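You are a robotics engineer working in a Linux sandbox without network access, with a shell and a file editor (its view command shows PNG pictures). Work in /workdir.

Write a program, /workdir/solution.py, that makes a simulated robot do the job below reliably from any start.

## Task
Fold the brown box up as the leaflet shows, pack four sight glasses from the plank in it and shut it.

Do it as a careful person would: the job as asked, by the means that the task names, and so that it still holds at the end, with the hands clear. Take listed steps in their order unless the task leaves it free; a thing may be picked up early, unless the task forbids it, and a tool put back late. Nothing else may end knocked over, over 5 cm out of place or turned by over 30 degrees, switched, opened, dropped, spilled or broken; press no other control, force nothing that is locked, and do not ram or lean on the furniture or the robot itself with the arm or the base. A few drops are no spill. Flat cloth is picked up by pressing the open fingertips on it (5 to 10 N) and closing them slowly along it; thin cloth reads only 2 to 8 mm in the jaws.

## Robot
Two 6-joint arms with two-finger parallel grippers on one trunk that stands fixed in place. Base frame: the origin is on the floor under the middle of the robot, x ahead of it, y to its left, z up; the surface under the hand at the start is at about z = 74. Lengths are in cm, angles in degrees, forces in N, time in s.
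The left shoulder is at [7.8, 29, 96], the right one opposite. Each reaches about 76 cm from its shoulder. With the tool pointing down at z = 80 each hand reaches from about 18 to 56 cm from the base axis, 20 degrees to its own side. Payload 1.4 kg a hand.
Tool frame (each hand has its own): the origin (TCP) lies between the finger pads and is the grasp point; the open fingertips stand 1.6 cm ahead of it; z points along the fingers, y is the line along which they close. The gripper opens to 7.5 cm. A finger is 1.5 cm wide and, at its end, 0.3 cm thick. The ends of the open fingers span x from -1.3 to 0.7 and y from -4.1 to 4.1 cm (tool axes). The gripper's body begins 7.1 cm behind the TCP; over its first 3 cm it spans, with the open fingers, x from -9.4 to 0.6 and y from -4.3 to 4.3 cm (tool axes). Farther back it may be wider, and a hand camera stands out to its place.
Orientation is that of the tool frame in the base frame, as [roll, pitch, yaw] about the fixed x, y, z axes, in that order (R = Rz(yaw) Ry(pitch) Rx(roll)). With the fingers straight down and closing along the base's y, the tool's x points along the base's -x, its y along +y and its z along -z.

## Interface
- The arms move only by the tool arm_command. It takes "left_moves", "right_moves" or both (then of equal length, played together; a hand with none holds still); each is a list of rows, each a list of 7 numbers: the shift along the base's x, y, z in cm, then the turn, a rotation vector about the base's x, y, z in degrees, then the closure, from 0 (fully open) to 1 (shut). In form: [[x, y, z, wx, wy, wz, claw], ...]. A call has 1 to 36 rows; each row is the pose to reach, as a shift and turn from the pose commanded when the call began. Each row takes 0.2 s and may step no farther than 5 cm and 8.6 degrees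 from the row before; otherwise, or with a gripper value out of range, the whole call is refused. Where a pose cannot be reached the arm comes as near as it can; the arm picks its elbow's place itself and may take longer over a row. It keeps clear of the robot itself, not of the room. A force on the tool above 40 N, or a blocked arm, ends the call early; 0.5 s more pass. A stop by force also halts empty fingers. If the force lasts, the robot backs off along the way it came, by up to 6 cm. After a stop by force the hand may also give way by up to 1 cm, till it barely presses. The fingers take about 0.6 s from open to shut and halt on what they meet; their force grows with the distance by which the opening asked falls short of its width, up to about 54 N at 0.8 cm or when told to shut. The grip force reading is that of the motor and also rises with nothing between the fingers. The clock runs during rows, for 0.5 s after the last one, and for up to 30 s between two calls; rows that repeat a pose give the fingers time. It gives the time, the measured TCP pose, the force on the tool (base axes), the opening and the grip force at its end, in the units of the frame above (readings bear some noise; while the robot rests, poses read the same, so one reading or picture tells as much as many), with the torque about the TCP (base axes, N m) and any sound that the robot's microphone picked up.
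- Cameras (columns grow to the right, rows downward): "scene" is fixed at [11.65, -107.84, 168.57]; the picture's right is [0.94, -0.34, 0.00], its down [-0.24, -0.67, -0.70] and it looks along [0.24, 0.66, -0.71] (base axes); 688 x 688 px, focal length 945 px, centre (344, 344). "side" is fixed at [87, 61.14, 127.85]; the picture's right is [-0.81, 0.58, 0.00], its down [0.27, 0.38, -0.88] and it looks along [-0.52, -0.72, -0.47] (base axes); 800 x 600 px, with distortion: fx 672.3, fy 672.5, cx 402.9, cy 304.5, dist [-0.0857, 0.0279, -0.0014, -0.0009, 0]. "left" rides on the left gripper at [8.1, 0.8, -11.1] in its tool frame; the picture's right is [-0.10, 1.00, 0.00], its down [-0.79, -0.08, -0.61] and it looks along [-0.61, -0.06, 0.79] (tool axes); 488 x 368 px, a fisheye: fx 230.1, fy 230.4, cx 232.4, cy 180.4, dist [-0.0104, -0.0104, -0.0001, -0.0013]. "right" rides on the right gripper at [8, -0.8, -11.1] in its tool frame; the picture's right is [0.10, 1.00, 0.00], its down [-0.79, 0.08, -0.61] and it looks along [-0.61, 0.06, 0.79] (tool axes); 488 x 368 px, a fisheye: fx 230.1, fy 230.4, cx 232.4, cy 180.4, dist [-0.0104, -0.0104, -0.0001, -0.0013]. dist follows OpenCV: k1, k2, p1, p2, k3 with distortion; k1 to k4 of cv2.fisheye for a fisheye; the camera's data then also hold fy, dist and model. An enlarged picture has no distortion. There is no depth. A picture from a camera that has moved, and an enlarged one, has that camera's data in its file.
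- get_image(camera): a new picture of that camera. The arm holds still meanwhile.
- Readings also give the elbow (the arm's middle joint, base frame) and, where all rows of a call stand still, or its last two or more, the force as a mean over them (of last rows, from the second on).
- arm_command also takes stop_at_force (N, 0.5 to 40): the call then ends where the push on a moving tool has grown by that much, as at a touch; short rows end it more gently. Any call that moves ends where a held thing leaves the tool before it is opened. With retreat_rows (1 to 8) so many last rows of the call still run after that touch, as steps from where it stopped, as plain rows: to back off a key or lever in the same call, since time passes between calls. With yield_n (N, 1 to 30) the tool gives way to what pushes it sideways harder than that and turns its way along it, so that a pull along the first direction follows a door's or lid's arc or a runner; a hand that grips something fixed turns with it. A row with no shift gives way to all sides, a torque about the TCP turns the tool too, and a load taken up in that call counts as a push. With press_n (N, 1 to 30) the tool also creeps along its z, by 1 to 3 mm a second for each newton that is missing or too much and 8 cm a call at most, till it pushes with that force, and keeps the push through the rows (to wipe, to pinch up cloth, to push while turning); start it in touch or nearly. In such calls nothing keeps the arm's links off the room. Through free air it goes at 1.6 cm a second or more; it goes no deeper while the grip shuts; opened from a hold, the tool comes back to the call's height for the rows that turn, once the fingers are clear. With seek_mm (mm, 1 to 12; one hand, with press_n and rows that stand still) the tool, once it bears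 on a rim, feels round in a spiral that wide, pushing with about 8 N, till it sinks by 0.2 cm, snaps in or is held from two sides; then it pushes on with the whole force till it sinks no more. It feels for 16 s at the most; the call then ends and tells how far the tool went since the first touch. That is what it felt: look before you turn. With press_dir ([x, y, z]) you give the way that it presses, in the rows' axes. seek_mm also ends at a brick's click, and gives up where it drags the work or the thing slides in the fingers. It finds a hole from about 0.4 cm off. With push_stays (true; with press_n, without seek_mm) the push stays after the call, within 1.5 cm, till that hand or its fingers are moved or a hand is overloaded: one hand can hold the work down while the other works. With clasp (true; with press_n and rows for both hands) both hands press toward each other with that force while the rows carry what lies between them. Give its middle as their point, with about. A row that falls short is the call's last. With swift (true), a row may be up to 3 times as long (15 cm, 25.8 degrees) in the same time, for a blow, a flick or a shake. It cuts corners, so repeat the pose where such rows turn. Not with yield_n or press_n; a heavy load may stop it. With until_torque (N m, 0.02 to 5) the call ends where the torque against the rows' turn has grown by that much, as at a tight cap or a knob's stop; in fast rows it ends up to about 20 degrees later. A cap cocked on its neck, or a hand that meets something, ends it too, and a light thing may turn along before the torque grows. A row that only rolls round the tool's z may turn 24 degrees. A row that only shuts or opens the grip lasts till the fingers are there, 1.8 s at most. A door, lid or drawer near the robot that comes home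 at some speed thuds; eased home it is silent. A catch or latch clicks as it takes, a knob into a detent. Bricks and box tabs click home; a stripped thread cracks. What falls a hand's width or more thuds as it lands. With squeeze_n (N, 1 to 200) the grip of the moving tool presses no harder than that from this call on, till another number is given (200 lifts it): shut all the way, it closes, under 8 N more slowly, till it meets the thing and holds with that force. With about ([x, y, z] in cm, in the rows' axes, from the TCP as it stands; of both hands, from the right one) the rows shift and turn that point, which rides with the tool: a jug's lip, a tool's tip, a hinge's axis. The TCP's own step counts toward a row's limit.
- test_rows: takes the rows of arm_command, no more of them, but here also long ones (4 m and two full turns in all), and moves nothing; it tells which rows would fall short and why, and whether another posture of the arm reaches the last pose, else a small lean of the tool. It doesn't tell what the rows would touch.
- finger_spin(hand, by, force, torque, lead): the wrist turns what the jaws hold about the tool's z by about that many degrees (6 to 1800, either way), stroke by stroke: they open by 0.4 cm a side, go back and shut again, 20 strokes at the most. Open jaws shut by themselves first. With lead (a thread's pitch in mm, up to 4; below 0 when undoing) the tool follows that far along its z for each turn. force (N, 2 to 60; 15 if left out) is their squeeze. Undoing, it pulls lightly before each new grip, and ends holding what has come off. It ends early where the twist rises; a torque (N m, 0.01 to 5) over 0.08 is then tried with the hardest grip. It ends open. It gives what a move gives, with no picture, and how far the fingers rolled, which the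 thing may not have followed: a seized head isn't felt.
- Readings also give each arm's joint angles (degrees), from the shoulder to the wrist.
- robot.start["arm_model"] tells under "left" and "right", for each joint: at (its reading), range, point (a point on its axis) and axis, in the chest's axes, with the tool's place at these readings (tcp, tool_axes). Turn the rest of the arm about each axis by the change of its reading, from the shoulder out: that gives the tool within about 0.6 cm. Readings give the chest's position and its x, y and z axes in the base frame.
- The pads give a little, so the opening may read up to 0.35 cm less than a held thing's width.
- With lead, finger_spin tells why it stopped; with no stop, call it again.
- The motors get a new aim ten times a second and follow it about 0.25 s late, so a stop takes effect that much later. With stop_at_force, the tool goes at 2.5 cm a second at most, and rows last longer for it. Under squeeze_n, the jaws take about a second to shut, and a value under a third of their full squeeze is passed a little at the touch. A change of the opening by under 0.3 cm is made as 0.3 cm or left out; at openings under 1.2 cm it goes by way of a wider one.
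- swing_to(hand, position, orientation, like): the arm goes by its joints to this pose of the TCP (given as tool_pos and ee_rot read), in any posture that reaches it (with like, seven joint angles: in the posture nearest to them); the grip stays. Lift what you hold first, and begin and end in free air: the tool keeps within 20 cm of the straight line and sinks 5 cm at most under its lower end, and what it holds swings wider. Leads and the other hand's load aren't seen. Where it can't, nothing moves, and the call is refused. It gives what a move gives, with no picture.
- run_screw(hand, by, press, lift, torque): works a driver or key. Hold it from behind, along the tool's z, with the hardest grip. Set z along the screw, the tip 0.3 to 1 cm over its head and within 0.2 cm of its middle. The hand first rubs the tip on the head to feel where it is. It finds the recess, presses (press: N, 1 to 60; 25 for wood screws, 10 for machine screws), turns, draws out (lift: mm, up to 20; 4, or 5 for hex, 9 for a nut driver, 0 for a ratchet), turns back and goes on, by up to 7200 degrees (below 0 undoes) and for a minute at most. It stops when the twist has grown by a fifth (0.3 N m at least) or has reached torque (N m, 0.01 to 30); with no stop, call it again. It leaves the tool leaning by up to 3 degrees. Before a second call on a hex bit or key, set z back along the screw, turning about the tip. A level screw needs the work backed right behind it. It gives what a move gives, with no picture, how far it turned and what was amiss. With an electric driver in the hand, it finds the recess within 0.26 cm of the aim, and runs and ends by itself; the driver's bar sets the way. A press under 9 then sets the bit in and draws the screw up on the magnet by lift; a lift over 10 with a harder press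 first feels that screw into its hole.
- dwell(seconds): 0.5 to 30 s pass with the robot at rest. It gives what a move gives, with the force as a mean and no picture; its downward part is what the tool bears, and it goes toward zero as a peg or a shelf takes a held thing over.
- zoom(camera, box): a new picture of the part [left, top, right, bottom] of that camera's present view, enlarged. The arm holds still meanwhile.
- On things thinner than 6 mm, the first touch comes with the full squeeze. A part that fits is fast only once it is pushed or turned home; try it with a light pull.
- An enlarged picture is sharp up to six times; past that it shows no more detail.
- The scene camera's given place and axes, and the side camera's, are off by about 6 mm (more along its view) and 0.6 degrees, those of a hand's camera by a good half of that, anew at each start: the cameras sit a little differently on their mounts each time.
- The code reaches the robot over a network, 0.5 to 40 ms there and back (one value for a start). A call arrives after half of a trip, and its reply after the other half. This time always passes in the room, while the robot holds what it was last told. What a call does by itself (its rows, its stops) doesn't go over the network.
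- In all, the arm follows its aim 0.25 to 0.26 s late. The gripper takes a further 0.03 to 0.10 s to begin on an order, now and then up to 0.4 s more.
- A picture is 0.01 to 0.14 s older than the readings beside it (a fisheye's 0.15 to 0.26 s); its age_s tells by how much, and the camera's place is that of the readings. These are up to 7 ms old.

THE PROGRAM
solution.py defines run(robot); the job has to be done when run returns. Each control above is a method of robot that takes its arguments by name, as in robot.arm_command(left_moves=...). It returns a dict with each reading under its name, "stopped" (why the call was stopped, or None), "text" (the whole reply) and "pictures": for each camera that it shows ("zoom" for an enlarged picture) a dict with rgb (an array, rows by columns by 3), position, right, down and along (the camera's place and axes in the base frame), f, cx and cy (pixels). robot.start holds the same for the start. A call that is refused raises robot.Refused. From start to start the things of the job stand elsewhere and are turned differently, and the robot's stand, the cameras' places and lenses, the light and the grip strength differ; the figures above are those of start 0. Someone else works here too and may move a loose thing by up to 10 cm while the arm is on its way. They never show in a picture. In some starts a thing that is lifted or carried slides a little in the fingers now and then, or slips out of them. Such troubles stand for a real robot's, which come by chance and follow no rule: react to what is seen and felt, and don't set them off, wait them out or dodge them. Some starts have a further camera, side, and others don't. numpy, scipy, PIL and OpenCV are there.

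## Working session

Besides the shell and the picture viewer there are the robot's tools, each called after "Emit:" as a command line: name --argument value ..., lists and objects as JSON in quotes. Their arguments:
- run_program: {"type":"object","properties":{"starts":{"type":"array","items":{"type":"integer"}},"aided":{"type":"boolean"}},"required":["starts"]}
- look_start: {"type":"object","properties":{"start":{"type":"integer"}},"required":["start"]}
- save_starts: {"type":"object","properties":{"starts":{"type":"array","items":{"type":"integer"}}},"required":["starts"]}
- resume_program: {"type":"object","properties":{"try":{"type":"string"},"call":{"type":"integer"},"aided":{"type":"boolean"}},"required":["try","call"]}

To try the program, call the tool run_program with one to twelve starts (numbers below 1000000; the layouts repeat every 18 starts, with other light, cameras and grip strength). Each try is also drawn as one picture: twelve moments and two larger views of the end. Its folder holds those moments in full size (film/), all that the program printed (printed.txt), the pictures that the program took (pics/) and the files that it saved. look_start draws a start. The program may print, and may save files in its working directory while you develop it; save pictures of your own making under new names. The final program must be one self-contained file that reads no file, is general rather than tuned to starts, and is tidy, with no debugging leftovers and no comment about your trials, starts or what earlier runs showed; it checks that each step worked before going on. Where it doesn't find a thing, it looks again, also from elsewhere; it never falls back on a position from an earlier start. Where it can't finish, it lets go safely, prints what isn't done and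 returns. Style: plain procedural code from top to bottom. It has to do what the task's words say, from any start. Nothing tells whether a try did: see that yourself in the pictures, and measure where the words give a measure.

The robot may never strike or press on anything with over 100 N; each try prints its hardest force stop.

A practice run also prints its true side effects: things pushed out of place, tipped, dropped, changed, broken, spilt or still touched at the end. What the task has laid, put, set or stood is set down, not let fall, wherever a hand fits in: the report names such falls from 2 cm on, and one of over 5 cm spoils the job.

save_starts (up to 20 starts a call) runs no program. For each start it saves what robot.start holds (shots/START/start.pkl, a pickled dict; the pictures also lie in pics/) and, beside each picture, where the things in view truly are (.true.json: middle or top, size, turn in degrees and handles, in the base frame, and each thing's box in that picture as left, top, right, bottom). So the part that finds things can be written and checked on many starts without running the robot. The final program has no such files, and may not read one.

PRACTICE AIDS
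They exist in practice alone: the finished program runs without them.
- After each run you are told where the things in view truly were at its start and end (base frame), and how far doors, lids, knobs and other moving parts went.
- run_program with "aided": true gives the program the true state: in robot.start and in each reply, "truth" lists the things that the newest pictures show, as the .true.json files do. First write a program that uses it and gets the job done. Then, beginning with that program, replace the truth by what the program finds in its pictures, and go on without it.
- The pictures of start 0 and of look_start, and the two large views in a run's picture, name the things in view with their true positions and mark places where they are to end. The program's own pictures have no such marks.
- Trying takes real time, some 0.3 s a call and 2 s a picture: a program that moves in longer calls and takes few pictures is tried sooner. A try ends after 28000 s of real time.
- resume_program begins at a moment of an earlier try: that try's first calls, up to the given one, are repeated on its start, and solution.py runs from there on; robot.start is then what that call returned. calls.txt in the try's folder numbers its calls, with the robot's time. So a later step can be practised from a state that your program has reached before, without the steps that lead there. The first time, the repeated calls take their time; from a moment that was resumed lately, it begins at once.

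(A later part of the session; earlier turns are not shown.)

```bash
cd /workdir; ls; cat lib.py
```

```text
crop.py
dry.py
e1.py
e2.py
e_compass.py
e_first.py
e_stroke.py
e_sweep.py
f1.py
f2.py
f3.py
fitcoll.py
fitflex.py
fitk.py
flex.pkl
kin.py
lg.py
lib.py
lib_old.py
log.pkl
log2.pkl
mk.sh
mont.py
pics
rect.py
runs
s1.py
shots
solution.py
start0
t.py
view
import numpy as np, cv2, pickle, time, re
from scipy.spatial.transform import Rotation as Rot
np.set_printoptions(precision=2,suppress=True,linewidth=170)
TABLE=74.0
UP=np.array([0,0,1.]); EX=np.array([1.,0,0]); EY=np.array([0,1.,0]); Z3=np.zeros(3); Z6=np.zeros(6)
HANDS=('left','right')
class S: pass
def unit(v):
    v=np.asarray(v,float); return v/np.linalg.norm(v)
def rot(axis,deg):
    x,y,z=unit(axis); K=np.array([[0,-z,y],[z,0,-x],[-y,x,0]]); a=np.radians(deg)
    return np.eye(3)+np.sin(a)*K+(1-np.cos(a))*K@K
def rotvec(R): return np.degrees(Rot.from_matrix(R).as_rotvec())
def from_rpy(a): return Rot.from_euler('xyz',a,degrees=True).as_matrix()
def sind(a): return np.sin(np.radians(a))
def cosd(a): return np.cos(np.radians(a))
FLIP=np.diag([-1.,1,-1])
def ik(h,tip,R):
    s=1 if h=='left' else -1
    W=np.asarray(tip)-18.23*R[:,2]-4.4*R[:,0]
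    d=W[:2]-[6,30*s]; a=np.degrees(np.arctan2(d[1],d[0]))
    M=rot(UP,-a)@R@FLIP
    pit,rol,yw=np.degrees([np.arctan2(M[0,2],M[2,2]),-np.arcsin(np.clip(M[1,2],-1,1)),np.arctan2(M[1,0],M[1,1])])
    r=np.hypot(*d)-2+7.4*sind(pit); z=W[2]-96+7.4*cosd(pit)
    L1,L2=26.4,np.hypot(24.5,6); c=(r*r+z*z-L1*L1-L2*L2)/(2*L1*L2)
    if abs(c)>1: return None
    b=np.arccos(c)
    q2=np.degrees(np.arctan2(r,z)-np.arctan2(L2*np.sin(b),L1+L2*np.cos(b)))
    q3=np.degrees(b+np.arctan2(6,24.5))
    return np.array([a,q2,q3,pit-q2-q3+180,rol,yw])
def fk(h,q):
    s=1 if h=='left' else -1
    Z=rot(UP,q[0]); b=np.array([6,30*s,96.]); sh=b+2*Z[:,0]
    A=Z@rot(EY,q[1]); el=sh+26.4*A[:,2]; B=Z@rot(EY,q[1]+q[2]-90); j4=el+B@[24.5,0,6]
    C=Z@rot(EY,q[1]+q[2]+q[3]-180); W=j4-7.4*C[:,2]; M=C@rot(EX,q[4])@rot(UP,q[5]); R=M@FLIP
    return W+18.23*R[:,2]+4.4*R[:,0],R,np.array([b,sh,el,j4,W,W]),np.array([UP,Z[:,1],Z[:,1],Z[:,1],C[:,0],M[:,2]]),(C,B,A)
STIFF=np.array([260,470,330,16,18,13.])
def deflect(h,x):
    """command that leaves the point `at` of the tool at p while force F acts on it"""
    R=x['R']; tip=x['p']-R@x['at']; q=ik(h,tip,R)
    if q is None: return tip,R
    _,_,pts,ax,_=fk(h,q)
    tau=np.sum(ax*np.cross((x['p']-pts)/100,x['F']),1)
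    return fk(h,q-np.degrees(tau/STIFF)+x['bias'])[:2]
LO=np.array([-140,-88,2,-88,-88,-118.]); HI=np.array([140,118,175,88,88,118.])
def margin(h,tip,R):
    q=ik(h,tip,R)
    if q is None: return -99
    pts=np.asarray(tip)+(np.array([[8.1,0,-12.7],[-4.4,0,-14],[-4.4,0,-20],[-9.4,0,-9.5]])@R.T)
    d=np.linalg.norm(np.maximum(np.abs(pts-[4.1,0,82.3])-[12.2,43,2.6],0),axis=1)-[2.5,4,5,2.5]
    return min(np.minimum(q-LO,HI-q).min(),(q[2]-13.8-10)/3,d.min())
CAPS=[(0,[-.2,0,1.2],[-1.2,0,-5],.5),(0,[-.5,0,-6],[-9.5,0,-6],1.2),(0,[1,3.9,-8.7],[-9.5,4.2,-7.3],.6),(0,[1,-3.9,-8.7],[-9.5,-4.2,-7.3],.6),
(0,[-4.4,0,-10],[-4.4,0,-16.6],2.9),(0,[-2,0,-11.2],[9,0,-12],1.),(1,[0,0,0],[.5,0,-7.9],3.3),(1,[2.6,0,-5],[7.2,0,-7.1],3.3),(2,[-24.5,0,.5],[.5,0,0],4.1),(3,[0,0,0],[0,0,-26],4.5)]
CP=np.array([np.linspace(c[1],c[2],9) for c in CAPS]); CF=[c[0] for c in CAPS]; CR=np.repeat([c[3] for c in CAPS],9)
def balls(h,tip,R):
    q=ik(h,tip,R)
    if q is None: return None
    _,_,pts,_,(C,B,A)=fk(h,q)
    fr=[(tip-1.6*R[:,2],R),(pts[3],C),(pts[3],B),(pts[2],A)]
    return np.vstack([fr[f][0]+c@fr[f][1].T for f,c in zip(CF,CP)])
def gap(l,r):
    a,b=balls('left',*l[:2]),balls('right',*r[:2])
    if a is None or b is None: return 99
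    return (np.linalg.norm(a[:,None]-b[None],axis=2)-CR[:,None]-CR[None]).min()
def tool(cam_az,lean_az=0,lean=0):
    """fingers down, camera side toward azimuth cam_az, then the tips swung toward lean_az by lean"""
    R=rot(UP,cam_az)@np.diag([1.,-1,-1])
    return rot(rot(UP,lean_az)@[0,-1,0],lean)@R
def init(robot):
    S.robot=robot; S.r=robot.start; S.aim={}; S.sent={}
    for h in HANDS:
        S.sent[h]=meas(h); o=S.r[h+'_opening']
        S.aim[h]=dict(p=meas(h)[0],R=meas(h)[1],w=7.5 if o>7.2 else o,F=Z3,at=Z3,bias=Z6)
    S.log=[]; S.T={}; upd(robot.start); S.pics=dict(robot.start.get('pictures') or {})
    if 'scene' not in S.pics:
        r=robot.get_image(camera='scene'); upd(r); S.pics.update(r['pictures'])
def upd(r):
    for t in r.get('truth') or []: S.T[t['name'].replace('brown box ','')]={**t,'when':S.r['time']}
def meas(h):
    R=from_rpy(S.r[h+'_ee_rot']); return np.array(S.r[h+'_tool_pos'])+1.6*R[:,2],R
def W(p=None,R=None,w=None,F=None,at=None,n=None,bias=None):
    return {k:(np.asarray(v,float) if k!='n' else v) for k,v in dict(p=p,R=R,w=w,F=F,at=at,n=n,bias=bias).items() if v is not None}
def blend(a,b,t):
    o={k:a[k]+(b[k]-a[k])*t for k in ('p','w','F','at','bias')}
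    o['R']=Rot.from_rotvec(rotvec(b['R']@a['R'].T)*t,degrees=True).as_matrix()@a['R']
    return o
def rows_for(h,ways,step,turn):
    a=S.aim[h]; out=[]
    for w in ways:
        b={**a,**w}
        ca,cb=[deflect(h,x) for x in (a,b)]
        n=max(w.get('n',1),int(np.ceil(max(np.linalg.norm(cb[0]-ca[0])/step,np.linalg.norm(rotvec(cb[1]@ca[1].T))/turn)-1e-6)))
        out+=[blend(a,b,k/n) for k in range(1,n+1)]; a=out[-1]
    return out
def move(left=None,right=None,step=3.5,turn=7.5,**kw):
    seq={h:rows_for(h,w,step,turn) for h,w in (('left',left),('right',right)) if w}
    n=max(len(v) for v in seq.values())
    for h in seq: seq[h]+=[seq[h][-1]]*(n-len(seq[h]))
    cmd={h:[deflect(h,x) for x in seq[h]] for h in seq}
    for h in seq:
        m=[margin(h,p,R) for p,R in cmd[h]]
        if min(m)<0: print('UNREACH',h,np.argmin(m),len(m),round(min(m),1))
    m=[gap(*[cmd[h][i] if h in seq else S.sent[h] for h in HANDS]) for i in range(n)]
    if min(m)<0.7: print('UNREACH gap',np.argmin(m),n,round(min(m),1))
    i=0; big=3 if kw.get('swift') else 1
    while i<n:
        j=i
        while j<min(len(cmd[h]),i+36):
            prev={h:cmd[h][j-1] if j>i else S.sent[h] for h in seq}
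            if any(np.linalg.norm(cmd[h][j][0]-prev[h][0])>4.5*big or np.linalg.norm(rotvec(cmd[h][j][1]@prev[h][1].T))>8.5*big for h in seq):
                for h in seq:
                    (p0,R0),(p1,R1)=prev[h],cmd[h][j]
                    cmd[h].insert(j,((p0+p1)/2,Rot.from_rotvec(rotvec(R1@R0.T)/2,degrees=True).as_matrix()@R0)); seq[h].insert(j,seq[h][j])
                n+=1
            else: j+=1
        a={}
        for h in seq:
            p0,R0=S.sent[h]
            a[h+'_moves']=[[*map(float,(p-1.6*R[:,2])-(p0-1.6*R0[:,2])),*map(float,rotvec(R@R0.T)),float(np.clip(1-x['w']/7.5,0,1))] for (p,R),x in zip(cmd[h][i:j],seq[h][i:j])]
        S.r=S.robot.arm_command(**a,**kw)
        for h in seq: S.sent[h]=cmd[h][j-1]; S.aim[h]=seq[h][j-1]
        S.log.append((dict(S.sent),{k:v for k,v in S.r.items() if k not in ('text','pictures')},kw)); pickle.dump(S.log,open('log2.pkl','wb'))
        extra=[k for k in S.r if not k.startswith(('left_','right_','chest','stopped')) and k not in ('text','time','pictures','truth') and 'allow a turn' not in k and 'so far' not in k]
        for l in S.r.get('text','').splitlines():
            if re.search('click|thud|crack|heard|sound',l): print('   SOUND',l[:90])
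        if extra: print('   note',{k:str(S.r[k])[:80] for k in extra})
        if any('reach' in k for k in extra): raise RuntimeError('reach')
        if S.r['stopped']:
            print('STOP',S.r['stopped'][15:23],'limit' if 'limit' in S.r['stopped'] else S.r['stopped'][31:50],end=' ')
            for h in (HANDS if 'limit' in S.r['stopped'] else seq): S.sent[h]=meas(h)
            if 'left the tool' in S.r['stopped']:
                i+=max(0,int(re.search(r'row (\d+)',S.r['stopped']).group(1))-1); continue
            for h in (HANDS if 'limit' in S.r['stopped'] else seq): S.aim[h]={**S.aim[h],'p':here(h),'R':meas(h)[1],'F':Z3,'bias':Z6}
            break
        i=j
    return S.r
def mv(h,ways,**kw): return move(**{h:ways},**kw)
def box_truth():
    t=S.T['brown box']; S.c=np.array([*t['centre'][:2],TABLE]); S.psi=(t['yaw']%360)-180
    if False:
        d=np.array(S.T['wall top']['pivot'])-S.c; a=np.degrees(np.arctan2(d[1],d[0]))-90
        if abs(a-S.psi)<1: S.psi=(a+S.psi)/2
    S.B=rot(UP,S.psi)
def P(u,v,z): return S.c+S.B@[u,v,z]
def V(u,v,z): return S.B@[u,v,z]
def Tl(cam_az,lean_az=0,lean=0): return S.B@tool(cam_az,lean_az,lean)
def fs(v,n=1): return ' '.join(f'{x:.{n}f}' for x in v)
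def show(tag,h):
    p,R=meas(h); a=S.aim[h]
    print(f'{tag} {h[0]}',fs(loc(h),2),'|e',fs(S.B.T@(here(h)-a['p'])),'|r',fs(S.B.T@rotvec(R@a['R'].T),0),'|F',fs(F(h),0),'|',S.r[h+'_opening'],S.r[h+'_finger_force'])
def proj(p,X):
    d=np.asarray(X)-p['position']; z=d@p['along']
    return np.array([p['cx']+p['f']*(d@p['right'])/z,p['cy']+p['f']*(d@p['down'])/z])
def snap(tag,X=None,half=20,cam='scene'):
    if X is None: X=P(0,0,3)
    p=S.pics[cam]; c=proj(p,X); s=half*p['f']/np.linalg.norm(np.asarray(X)-p['position'])
    H,Wd=p['rgb'].shape[:2]
    r=S.robot.zoom(camera=cam,box=[int(v) for v in [max(0,c[0]-s),max(0,c[1]-s),min(Wd,c[0]+s),min(H,c[1]+s)]])
    upd(r); report(tag,r); return r
def pic(tag,cam):
    r=S.robot.get_image(camera=cam); upd(r); report(tag,r); return r
SHORT={'right':'N','left':'F','front':'f','back':'b','side':'S','ear':'E','wall':'W','lid':'L','wing':'w','flap':'t','top':'T','inner':'I'}
def report(tag,r):
    o=[]
    for t in r.get('truth') or []:
        n=t['name'].replace('brown box ','')
        if 'now' in t and abs(t['now'])>0.5: o.append(f"{''.join(SHORT.get(x,x) for x in n.split())} {t['now']:.0f}")
        if n=='brown box': o.append(f"box {t['centre'][0]} {t['centre'][1]} {t['yaw']%360-180:.0f}"+(f" tilt {t['tilt']}" if t['tilt'] else ''))
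    print('==',tag,'; '.join(o))
def loc(h): return S.B.T@(here(h)-S.c)
def F(h): return S.B.T@S.r[h+'_contact_force']
def here(h):
    p,R=meas(h); return p+R@S.aim[h]['at']
def force(h): return np.array(S.r[h+'_contact_force'])
def trim(h,tol=.15,n=3):
    for i in range(n):
        a=S.aim[h]
        if np.linalg.norm(here(h)-a['p'])<tol: break
        qa,qm=ik(h,a['p']-a['R']@a['at'],a['R']),ik(h,*meas(h))
        if qa is None or qm is None: break
        mv(h,[W(bias=a['bias']+np.clip(qa-qm,-3,3))])
def touch(h,level=4.,dz=.2,n=14):
    f0=force(h)[2]
    for i in range(n):
        mv(h,[W(S.aim[h]['p']-dz*UP)])
        if force(h)[2]-f0>level and here(h)[2]-S.aim[h]['p'][2]>.05: return True
    print('no touch'); return False
def push(h,want,n=4,tol=2.5):
    """bring the force on the tool to `want` where it stands"""
    mv(h,[W(here(h),F=want,n=3)])
    for i in range(n):
        d=want-force(h)
        if np.linalg.norm(d)<tol: break
        mv(h,[W(here(h),F=S.aim[h]['F']+.6*d,n=2)])
def land(h,p,R,w,at=Z3,high=4):
    mv(h,[W(p+high*UP,R,w,Z3,at,bias=Z6),W(p+1.0*UP)]); trim(h); return touch(h)
def floc(h,side):
    p,R=meas(h); return S.B.T@(p+R[:,1]*side*S.r[h+'_opening']/2-S.c)
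def crease(th): return np.interp(th,[0,15,180],[0,15,81])*.2
def drag(h,to):
    land(h,P(0,-5,.3),Tl(270),7.5); push(h,8*UP); p=S.aim[h]['p']; f=S.aim[h]['F']; d=np.r_[to-S.c[:2],0]
    mv(h,[W(F=f-5*unit(d)),W(p+d)],step=.7); mv(h,[W(F=Z3),W(S.aim[h]['p']+7*UP)]); snap('drag'); box_truth()
    if 'Fake' in str(S.robot): S.c=np.r_[to,74]; S.T['brown box']['centre']=[*to,74]
def load_offset(h):
    R=meas(h)[1]; M=np.array(S.r[h+'_moment'])*100+np.cross(-1.6*R[:,2],force(h))
    return np.cross(UP,M)/max(5,force(h)[2])
def repoint(h,at):
    a=S.aim[h]; S.aim[h]={**a,'p':a['p']+a['R']@(at-a['at']),'at':at}
def opening(h): return S.r[h+'_opening']
def grip(h): return S.r[h+'_finger_force']
def go(h,p,R,w=None,via=()):
    a=S.aim[h]; q=[ik(h,a['p']-a['R']@a['at'],a['R']),*[ik(h,*x) for x in via],ik(h,p,R)]; repoint(h,Z3); ways=[]
    for a,b in zip(q,q[1:]):
        n=int(np.abs(b-a).max()/7)+1
        ways+=[W(*fk(h,a+(b-a)*k/n)[:2],w,Z3,bias=Z6) for k in range(1,n+1)]
    mv(h,ways,step=4.4,turn=8.4)
```

```bash
cd /workdir; cat f1.py; echo -------; cat f2.py; echo -------; cat f3.py; echo ------; cat e1.py; echo -----; cat mk.sh; cat dry.py
```

```text
S.quiet=()
FLAPS={'far':('left side',(8.25,-2),0,4.23,270),'near':('right side',(-8.25,-2),180,4.23,270),
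 'farw':('left lid wing',(7.78,-23),0,3.42,270),'nearw':('right lid wing',(-7.78,-23),180,3.42,270),
 'tuck':('lid flap',(0,-29.35),270,3.45,180),'inner':('inner wall',(0,13.2),90,4.5,180)}
def angle(name):
    if name=='inner wall': return sum(S.T.get(n,{}).get('now',0) for n in ('inner wall','wall top'))
    return S.T.get(name,{}).get('now',0)
def look(h,tag=''):
    r=S.robot.get_image(camera=h); upd(r); r2=S.robot.get_image(camera='side' if 'side' in S.pics else 'scene'); upd(r2)
    if r['pictures']:
        S.nobs=getattr(S,'nobs',0)+1
        pickle.dump(dict(h=h,pic=r['pictures'][h],r={k:v for k,v in S.r.items() if k not in ('text','pictures','truth')},T=dict(S.T),tag=tag),open(f'obs{S.nobs:03d}.pkl','wb'))
    box_truth()
def state(tag):
    print('==',tag,f"t{S.r['time']:.0f} box {fs(S.c[:2])} {S.psi:.0f}",*[f"{''.join(SHORT.get(x,x) for x in n.split())}{t['now']:.0f}" for n,t in S.T.items() if abs(t.get('now',0))>1.5 and t.get('when')==S.r['time'] and n not in S.quiet],*([f"tilt {S.T['brown box']['tilt']}"] if S.T['brown box']['tilt'] else []))
def peek(tag):
    upd(S.robot.get_image(camera='side' if 'side' in S.pics else 'scene')); c,p,B=S.c,S.psi,S.B; box_truth(); state(tag); S.c,S.psi,S.B=c,p,B
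def wall(s,goal=83,hold=12,tries=8,cam=270,ve=-11.3):
    h='right'; name='left side' if s>0 else 'right side'; out=90-90*s; L=4.23; level=-2; deep=150
    side=-np.sign(Tl(cam)[:,1]@V(s,0,0))
    def inner(w): return np.array([0,side*(w/2+.3),0])
    def more(): return S.aim[h]['F']+.7*(N-force(h)[2])*UP
    for attempt in range(tries+1):
        repoint(h,Z3); mv(h,[W(P(s*8.25,-4,7.5),Tl(cam,out,5),7.5,Z3,bias=Z6)]); look(h,name); state(name)
        th=angle(name); o=V(s,0,0)
        if th>=goal or attempt==tries: return th>=goal
        if th<6:
            t0=level-4; N=24
            land(h,P(s*13.0,ve,0),Tl(cam,out,t0),7.5,at=-inner(6.9)); push(h,7*UP,2)
            mv(h,[W(F=S.aim[h]['F']+4*o),W(S.aim[h]['p']-1.4*o)],step=.3); push(h,N*UP)
            for i in range(24):
                t0+=.6; mv(h,[W(R=Tl(cam,out,t0),F=more())],squeeze_n=200)
                if load_offset(h)@o<1.5: break
            level=t0; txt=f'level {t0:.1f} lo {load_offset(h)@o:.1f}'; repoint(h,Z3); w=7.5
            while w>5.6 and grip(h)<11:
                w-=.35; mv(h,[W(w=w,F=more())]); txt+=f' g{grip(h):.0f}'
            w0=opening(h); repoint(h,inner(w0)); S.aim[h]['w']=0.; txt+=f' w0 {w0}'
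            for t in (11,22,33):
                mv(h,[W(R=Tl(cam,out,level+t),F=more()+(4*o if t<30 else 0),at=inner(opening(h)-.2))],turn=6,squeeze_n=14); txt+=f' {opening(h)}/{force(h)[2]:.0f}'
                if S.r['stopped'] or opening(h)<4: break
            print(txt)
        else:
            d=min(4.5,7.5-L*cosd(th)-1.0); t0=level+1.5; N=21
            land(h,P(s*(8.25-d-.3),-2,.3),Tl(cam,out,t0),7.5,at=inner(7.5)); push(h,N*UP); txt=f'd {d:.1f} lo {load_offset(h)@o:.1f}'; w=7.5
            while w>d+.6 and grip(h)<7:
                w-=.35; mv(h,[W(w=w,F=more(),at=inner(w))])
            S.aim[h]['w']=0.; txt+=f' w0 {opening(h)}'; T=38
            for t in (12,25,T):
                mv(h,[W(R=Tl(cam,out,level+t),F=more()+(5*o if t==12 else 0),at=inner(opening(h)-.4))],turn=5,squeeze_n=12); txt+=f' {opening(h)}/{force(h)[2]:.0f}'
                if S.r['stopped']: break
            if th>20 and not S.r['stopped']:
                w=opening(h); S.aim[h]['w']=w; wt=(d-.4)*sind(deep)/sind(deep-T)
                for x in np.linspace(w,wt,max(2,int((w-wt)/.45)+1))[1:]:
                    mv(h,[W(w=x,F=more(),at=inner(x),n=2)],squeeze_n=35); txt+=f' {opening(h)}/{force(h)[2]:.0f}'
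                txt+=f' wt {wt:.1f}'; S.r=S.robot.dwell(seconds=hold); deep+=5
            print(txt,end=' '); peek('held')
        w=opening(h); S.aim[h]['w']=w; a=S.aim[h]
        mv(h,[W(w=7.5,at=inner(7.5),R=Tl(cam,out,level+20),F=6*UP,n=4),W(a['p']+6.5*UP,Tl(cam,out,10),F=Z3)],squeeze_n=200)
def place(to):
    h='right'
    for i in range(3):
        if np.linalg.norm(S.c[:2]-to)<1.8: return
        land(h,P(0,-4,.3),Tl(270),7.5); push(h,9*UP); p=S.aim[h]['p']; f=S.aim[h]['F']; d=np.r_[to-S.c[:2],0]
        mv(h,[W(F=f-5*unit(d)),W(p+d)],step=.7); mv(h,[W(F=Z3),W(S.aim[h]['p']+8*UP)]); look(h,'drag')
        if 'Fake' in str(S.robot): S.c=np.r_[to,74]; S.T['brown box']['centre']=[*to,74]
-------
def rise(h,dz=8,**k):
    repoint(h,Z3); mv(h,[W(F=Z3),W(S.aim[h]['p']+dz*UP,bias=Z6,**k)])
def wall_angle(s): return angle('left side' if s>0 else 'right side')
def hold(h,s,v,R,z=1.4):
    u=s*(8.25+3*cosd(wall_angle(s)))
    mv(h,[W(P(u,v,8),R,4.5,Z3,Z3,bias=Z6)]); trim(h); mv(h,[W(P(u,v,z))]); trim(h)
    mv(h,[W(P(s*8.25,v,z),w=0,n=4),W(n=2)],squeeze_n=200); show('hold',h)
def let_go(h):
    mv(h,[W(here(h),w=4.5,F=Z3,n=3),W(here(h)+8*UP,bias=Z6)])
def tilted(R,az,deg): return rot(S.B@rot(UP,az)@[0,-1,0],deg)@R
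def ear(h,s,e,R,top=150):
    th=wall_angle(s); r=4.1; w=3.6; R=tilted(R,90+90*s,8); at=np.array([0,np.sign(R[:,1]@V(s,0,0))*w/2,0])
    def way(f,z=1.3,off=0):
        rho=1.2*abs(sind(f))+.7*max(0,-cosd(f))+off; k=np.interp(f,[0,15,155],[0,1.5,4])
        n=np.array([s*cosd(f),e*sind(f),0]); q=np.array([s*(8.4+z*cosd(82)),e*8.33,z])+r*np.array([-s*sind(f),e*cosd(f),0])+rho*n
        return W(P(*q),R,w,k*V(*n),at)
    mv(h,[way(0,7,1.5)]); trim(h); mv(h,[way(0,1.3,1.8)]+[way(f) for f in range(0,top+1,15)],step=1.)
    show('ear',h); peek('bent')
    mv(h,[way(top-40),way(top-55,7.5)],step=2)
def ears():
    hold('left',-1,6,tilted(Tl(90,270,32),0,6)); look('right'); state('held')
    for s,e in ((1,1),(1,-1),(-1,-1)): ear('right',s,e,Tl(270,90,8 if e>0 else 33))
    let_go('left'); mv('left',[W(P(-9,12,9),Tl(90,270,25),3.6)]); look('right'); state('ears')
    hold('right',1,-4,tilted(Tl(270,90,25),180,4)); look('left'); state('held')
    ear('left',-1,1,Tl(90,270,33)); look('left'); state('ears')
def front():
    h='left'; side=20; u=1.
    def way(v,z,lean,w,Fv=0,Fz=0): return W(P(u,v,z),tilted(Tl(180,0,side),270,lean),w,V(0,Fv,Fz),np.array([0,-w/2,0]))
    def arc(a,r=7,k=2): return way(8.65+r*cosd(a),.15+r*sind(a),45,0,k*sind(a),-k*cosd(a))
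    a=dict(S.aim['right']); piv=P(0,-8.68,0)
    def pitch(b): Q=rot(V(1,0,0),b); return W(piv+Q@(a['p']-piv),Q@a['R'])
    mv(h,[way(16,12,45,0),way(21,9,45,0)]); mv('right',[pitch(15)],turn=3); mv(h,[way(20.3,2.6,45,0)]); trim(h); peek('pitched')
    mv(h,[way(15.2,2.4,45,0)],step=1); peek('under')
    move(left=[{**arc(x),'n':3} for x in (30,42,54)],right=[{**pitch(x),'n':3} for x in (10,5,0)]); peek('54'); show('',h)
    mv(h,[arc(x,k=3) for x in (66,78,90)],step=.8); peek('90'); show('',h)
    for v,z,lean,w,fv,fz in ((7.2,7.2,38,4.5,3,-2),(5.8,6.2,30,4.5,3,-4),(5.2,4.8,25,4.3,0,5),(5.4,3.2,14,3.8,-3,4),(6.0,1.6,4,3.0,-3,2),(6.8,1.2,0,2.1,0,0)):
        mv(h,[way(v,z,lean,w,fv,abs(fz))],step=.6,turn=4); peek(f'{v} {z}'); show('',h)
    mv(h,[W(P(u,8.35,1.2),w=0,at=Z3,F=Z3,n=5),W(n=3)]); peek('shut'); show('',h); print(S.r['text'][-300:])
    let_go(h); look(h); state('front')
-------
def setbox(c,psi): S.c=np.r_[c[:2],TABLE]; S.psi=psi; S.B=rot(UP,psi)
def carry(h,c,psi):
    a=S.aim[h]; p=S.B.T@(a['p']-S.c); R=S.B.T@a['R']; c0,p0=S.c.copy(),S.psi; ways=[]
    for t in np.linspace(0,1,5)[1:]:
        setbox(c0[:2]+t*(np.array(c)-c0[:2]),p0+t*(psi-p0)); ways.append(W(P(*p),S.B@R))
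    mv(h,ways,step=1.5,turn=5)
def lidframe():
    t,k=S.T.get('lid',{'when':0}),S.T.get('lid flap',{'when':0}); U=V(1,0,0)
    if k['when']>t['when']: d=rot(U,k['now'])@unit(np.array(k['centre'])-k['pivot']); d=unit(d-(d@U)*U); o=np.array(k['pivot'])-16.3*d
    else: o=np.array(t['pivot']); d=np.array(t['centre'])-o; d=unit(d-(d@U)*U)
    return o,d,np.cross(d,U)
def tip_tray(b):
    a=S.aim['left']; piv=P(0,8.8,0); Q=rot(V(1,0,0),-b); mv('left',[W(piv+Q@(a['p']-piv),Q@a['R'])],turn=4)
def hold_front():
    h='left'; R=Tl(180,0,20)
    mv(h,[W(P(0,8.35,8),R,4.,Z3,Z3,bias=Z6)]); trim(h); mv(h,[W(P(0,8.35,1.6))]); trim(h); mv(h,[W(w=0,n=4),W(n=2)],squeeze_n=200); show('hold',h)
def raise_lid():
    h='right'; a=dict(S.aim['left']); piv=P(0,8.8,0); R=Tl(150,60,45)
    def pitch(b): Q=rot(V(1,0,0),-b); return W(piv+Q@(a['p']-piv),Q@a['R'])
    def arc(g,r=20): return W(P(0,-8.68-r*cosd(g),r*sind(g)),R,0)
    mv(h,[W(P(0,-20,18),R,0,Z3,Z3,bias=Z6),W(P(0,-36,16))]); mv('left',[pitch(14)],turn=3); mv(h,[W(P(0,-35,3.5))]); peek('pitched')
    mv(h,[W(P(0,-28.5,3.5))],step=1.5)
    move(right=[{**arc(g),'n':3} for g in (20,30,40)],left=[{**pitch(b),'n':3} for b in (9,4,0)]); peek('40')
    mv(h,[arc(g) for g in (55,70,85,95)]+[W(P(0,-8.68+15*sind(x),4.5+15*cosd(x))) for x in (8,16)],step=2); peek('up'); show('',h)
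    mv(h,[W(P(0,-12,24)),W(P(0,-22,28))])
def wingpose(s,f,lean,back=0,fr=None):
    o,d,n=fr; e=s*cosd(f)*V(1,0,0)+sind(f)*n
    z=-(d*cosd(lean)+e*sind(lean)); x=-(e*cosd(lean)-d*sind(lean))
    return W(o+V(s*7.78,0,0)+12*d+2.2*e-back*z,np.c_[x,np.cross(z,x),z])
def wing(s,top=120):
    h='right'; fr=lidframe(); lean=3
    mv(h,[{**wingpose(s,0,lean,7,fr),'w':4.},wingpose(s,0,lean,6,fr)]); trim(h); mv(h,[wingpose(s,0,lean,0,fr)],step=1.5); trim(h)
    mv(h,[W(w=0,n=4),W(n=2)],squeeze_n=25); show('wing',h)
    mv(h,[wingpose(s,f,lean,0,fr) for f in range(15,top+1,15)],turn=6); peek('rolled'); show('',h)
    mv(h,[wingpose(s,f,lean,0,fr) for f in (95,80,65)]); mv(h,[W(w=3.,n=3),wingpose(s,65,lean,7,fr)]); peek('let')
def tuck():
    h='right'; o,d,n=lidframe(); U=V(1,0,0); fr=(P(0,-13.05,.15),V(0,-1,0),UP)
    def pose(o,d,n,f,back=0,**k):
        e=d*cosd(f)+n*sind(f); z=-e; x=-U
        return W(o+16.3*d+(1.5+back)*e,np.c_[x,np.cross(z,x),z],**k)
    a=pose(o,d,n,0,6); go(h,a['p'],a['R'],4.); trim(h); mv(h,[pose(o,d,n,0)],step=1.5); trim(h); mv(h,[W(w=0,n=4),W(n=2)],squeeze_n=25); show('tuck',h)
    g=np.degrees(np.arctan2(d[2],-d@V(0,1,0))); ways=[]
    for t in np.linspace(0,1,8)[1:]:
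        x=g*(1-t); dd=V(0,-cosd(x),sind(x)); ways.append(pose(P(0,-8.68,.35)+4.37*dd,dd,np.cross(dd,U),90*t))
    mv(h,ways,step=2); peek('down'); show('',h)
    side=-np.sign(S.aim[h]['R'][:,1]@V(0,1,0)); w=5.
    def way(f,r=2.3): return W(P(0,-29.35+r*sind(f-90)-.15*cosd(f-90),.15+r*cosd(f-90)+.15*sind(f-90)),w=w,at=np.array([0,side*w/2,0]),F=V(0,-4*cosd(f-90),4*sind(f-90)))
    mv(h,[{**way(90),'n':4}]+[way(f) for f in (110,130,150,170)],step=.5,squeeze_n=200); peek('swept'); show('',h)
    mv(h,[W(F=10*UP,n=3)]); peek('pressed'); show('',h)
    mv(h,[way(140),way(100),W(P(0,-33,8),F=Z3),W(P(0,-38,18))],step=1.5); peek('let')
------
def fine(tag):
    upd(S.robot.get_image(camera='side')); a=[angle(n) for n in ('front wall','wall top','inner wall','left side','right side')]; print(tag,a,round(sum(a[:3]),1),S.T['inner wall']['centre'],S.T['brown box']['tilt'])
def run(robot):
    init(robot); upd(robot.get_image(camera='side')); box_truth(); h='left'
    let_go('right'); mv('right',[W(P(8,-10,12),Tl(270,90,20),0)])
    mv(h,[W(P(-4.3,8.3,8),Tl(180,0,21),4.)]); trim(h); mv(h,[W(P(-4.3,8.3,1.6))]); trim(h); mv(h,[W(w=0,n=4),W(n=6)],squeeze_n=6); show('hold',h); fine('pinch')
    h='right'; R=tilted(Tl(270,90,2),180,10)
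    mv(h,[W(P(6.5,7.9,7),R,0)]); trim(h); mv(h,[W(P(6.5,7.9,5.4))]); touch(h); fine('touch')
    for f in (10,20): push(h,f*UP,2); fine(f); show('',h)
    for q in (15,40): mv('left',[W(w=1.6,n=3)]); fine('open'); mv('left',[W(w=0,n=6)],squeeze_n=q); fine(f'sq {q} {grip("left")}')
    rise(h,3); fine('off'); let_go('left'); fine('free')
-----
#!/bin/bash
cd /workdir; cat lib.py "$@" > solution.py
import sys,pickle,json,glob,runpy,numpy as np,io,contextlib
from scipy.spatial.transform import Rotation as Rot
class Fake:
    class Refused(Exception): pass
    def __init__(s,n):
        s.start=pickle.load(open(f'/workdir/shots/{n}/start.pkl','rb'))
        s.truth=[t for f in glob.glob(f'/workdir/shots/{n}/pics/*.true.json') for t in json.load(open(f))['things']]
        s.start['truth']=s.truth; s.r={k:v for k,v in s.start.items() if k not in('pictures','truth','arm_model')}
        s.cmd={h:(np.array(s.r[h+'_tool_pos']),Rot.from_euler('xyz',s.r[h+'_ee_rot'],degrees=True)) for h in('left','right')}
    def arm_command(s,left_moves=None,right_moves=None,**kw):
        for h,m in(('left',left_moves),('right',right_moves)):
            if m:
                p,R=s.cmd[h]; p=p+m[-1][:3]; R=Rot.from_rotvec(m[-1][3:6],degrees=True)*R; s.cmd[h]=(p,R)
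                M=R.as_matrix(); q=p.copy(); q[2]=max(q[2],74-1.6*M[2,2]+abs(M[2,1])*3.75*(1-m[-1][6])); s.r[h+'_contact_force']=[0,0,min(25,30*(q[2]-p[2]))]; s.r[h+'_opening']=7.5*(1-m[-1][6])
                s.r[h+'_tool_pos']=list(q); s.r[h+'_ee_rot']=list(R.as_euler('xyz',degrees=True))
        return dict(s.r,pictures={},text='')
    def zoom(s,**k): return dict(pictures={})
    def get_image(s,**k): return dict(pictures={})
    def dwell(s,**k): return dict(s.r,pictures={},text='')
for n in sys.argv[1:]:
    o=io.StringIO()
    with contextlib.redirect_stdout(o): runpy.run_path('/workdir/solution.py')['run'](Fake(int(n)))
    L=o.getvalue().splitlines()
    print(n,[(l,L[i+1][:14] if i+1<len(L) else '') for i,l in enumerate(L) if 'UNREACH' in l][:6])
```

```bash
cd /workdir; ls view; ls runs | tail -15; ls runs/058_start15 runs/058_start15/film; tail -5 runs/058_start15/calls.txt; tail -30 runs/062_start15/calls.txt | cut -c1-150
```

```text
a.png
all0.png
all1.png
048_start15
049_start15
050_start15
051_start15
052_start15
053_start15
054_start15
055_start15
056_start15
057_start15
058_start15
059_start15
060_start15
061_start15
062_start15
runs/058_start15:
calls.txt
film
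film.png
log2.pkl
obs001.pkl
obs002.pkl
obs003.pkl
obs004.pkl
obs005.pkl
pics
printed.txt
solution.py

runs/058_start15/film:
00_543s.png
01_543s.png
02_543s.png
03_543s.png
04_543s.png
05_543s.png
06_572s.png
07_572s.png
08_572s.png
09_572s.png
10_596s.png
11_596s.png
592 593.9 s arm_command
593 593.9 s get_image
594 593.9 s get_image
595 595.1 s arm_command
596 595.8 s arm_command
500 496.6 s arm_command
501 496.6 s get_image
502 498.4 s arm_command
503 499.1 s arm_command
504 499.8 s arm_command
505 500.5 s arm_command
506 501.2 s arm_command
507 502.0 s arm_command
508 502.7 s arm_command
509 503.4 s arm_command
510 504.1 s arm_command
511 504.9 s arm_command
512 505.6 s arm_command
513 506.3 s arm_command
514 506.3 s get_image
515 507.4 s arm_command
516 507.5 s get_image
517 508.6 s arm_command
518 508.6 s get_image
519 510.0 s arm_command
520 510.0 s get_image
521 511.9 s arm_command
522 511.9 s get_image
523 513.6 s arm_command
524 513.6 s get_image
525 515.6 s arm_command
526 515.7 s get_image
527 516.6 s arm_command
528 516.6 s get_image
529 518.4 s arm_command
```

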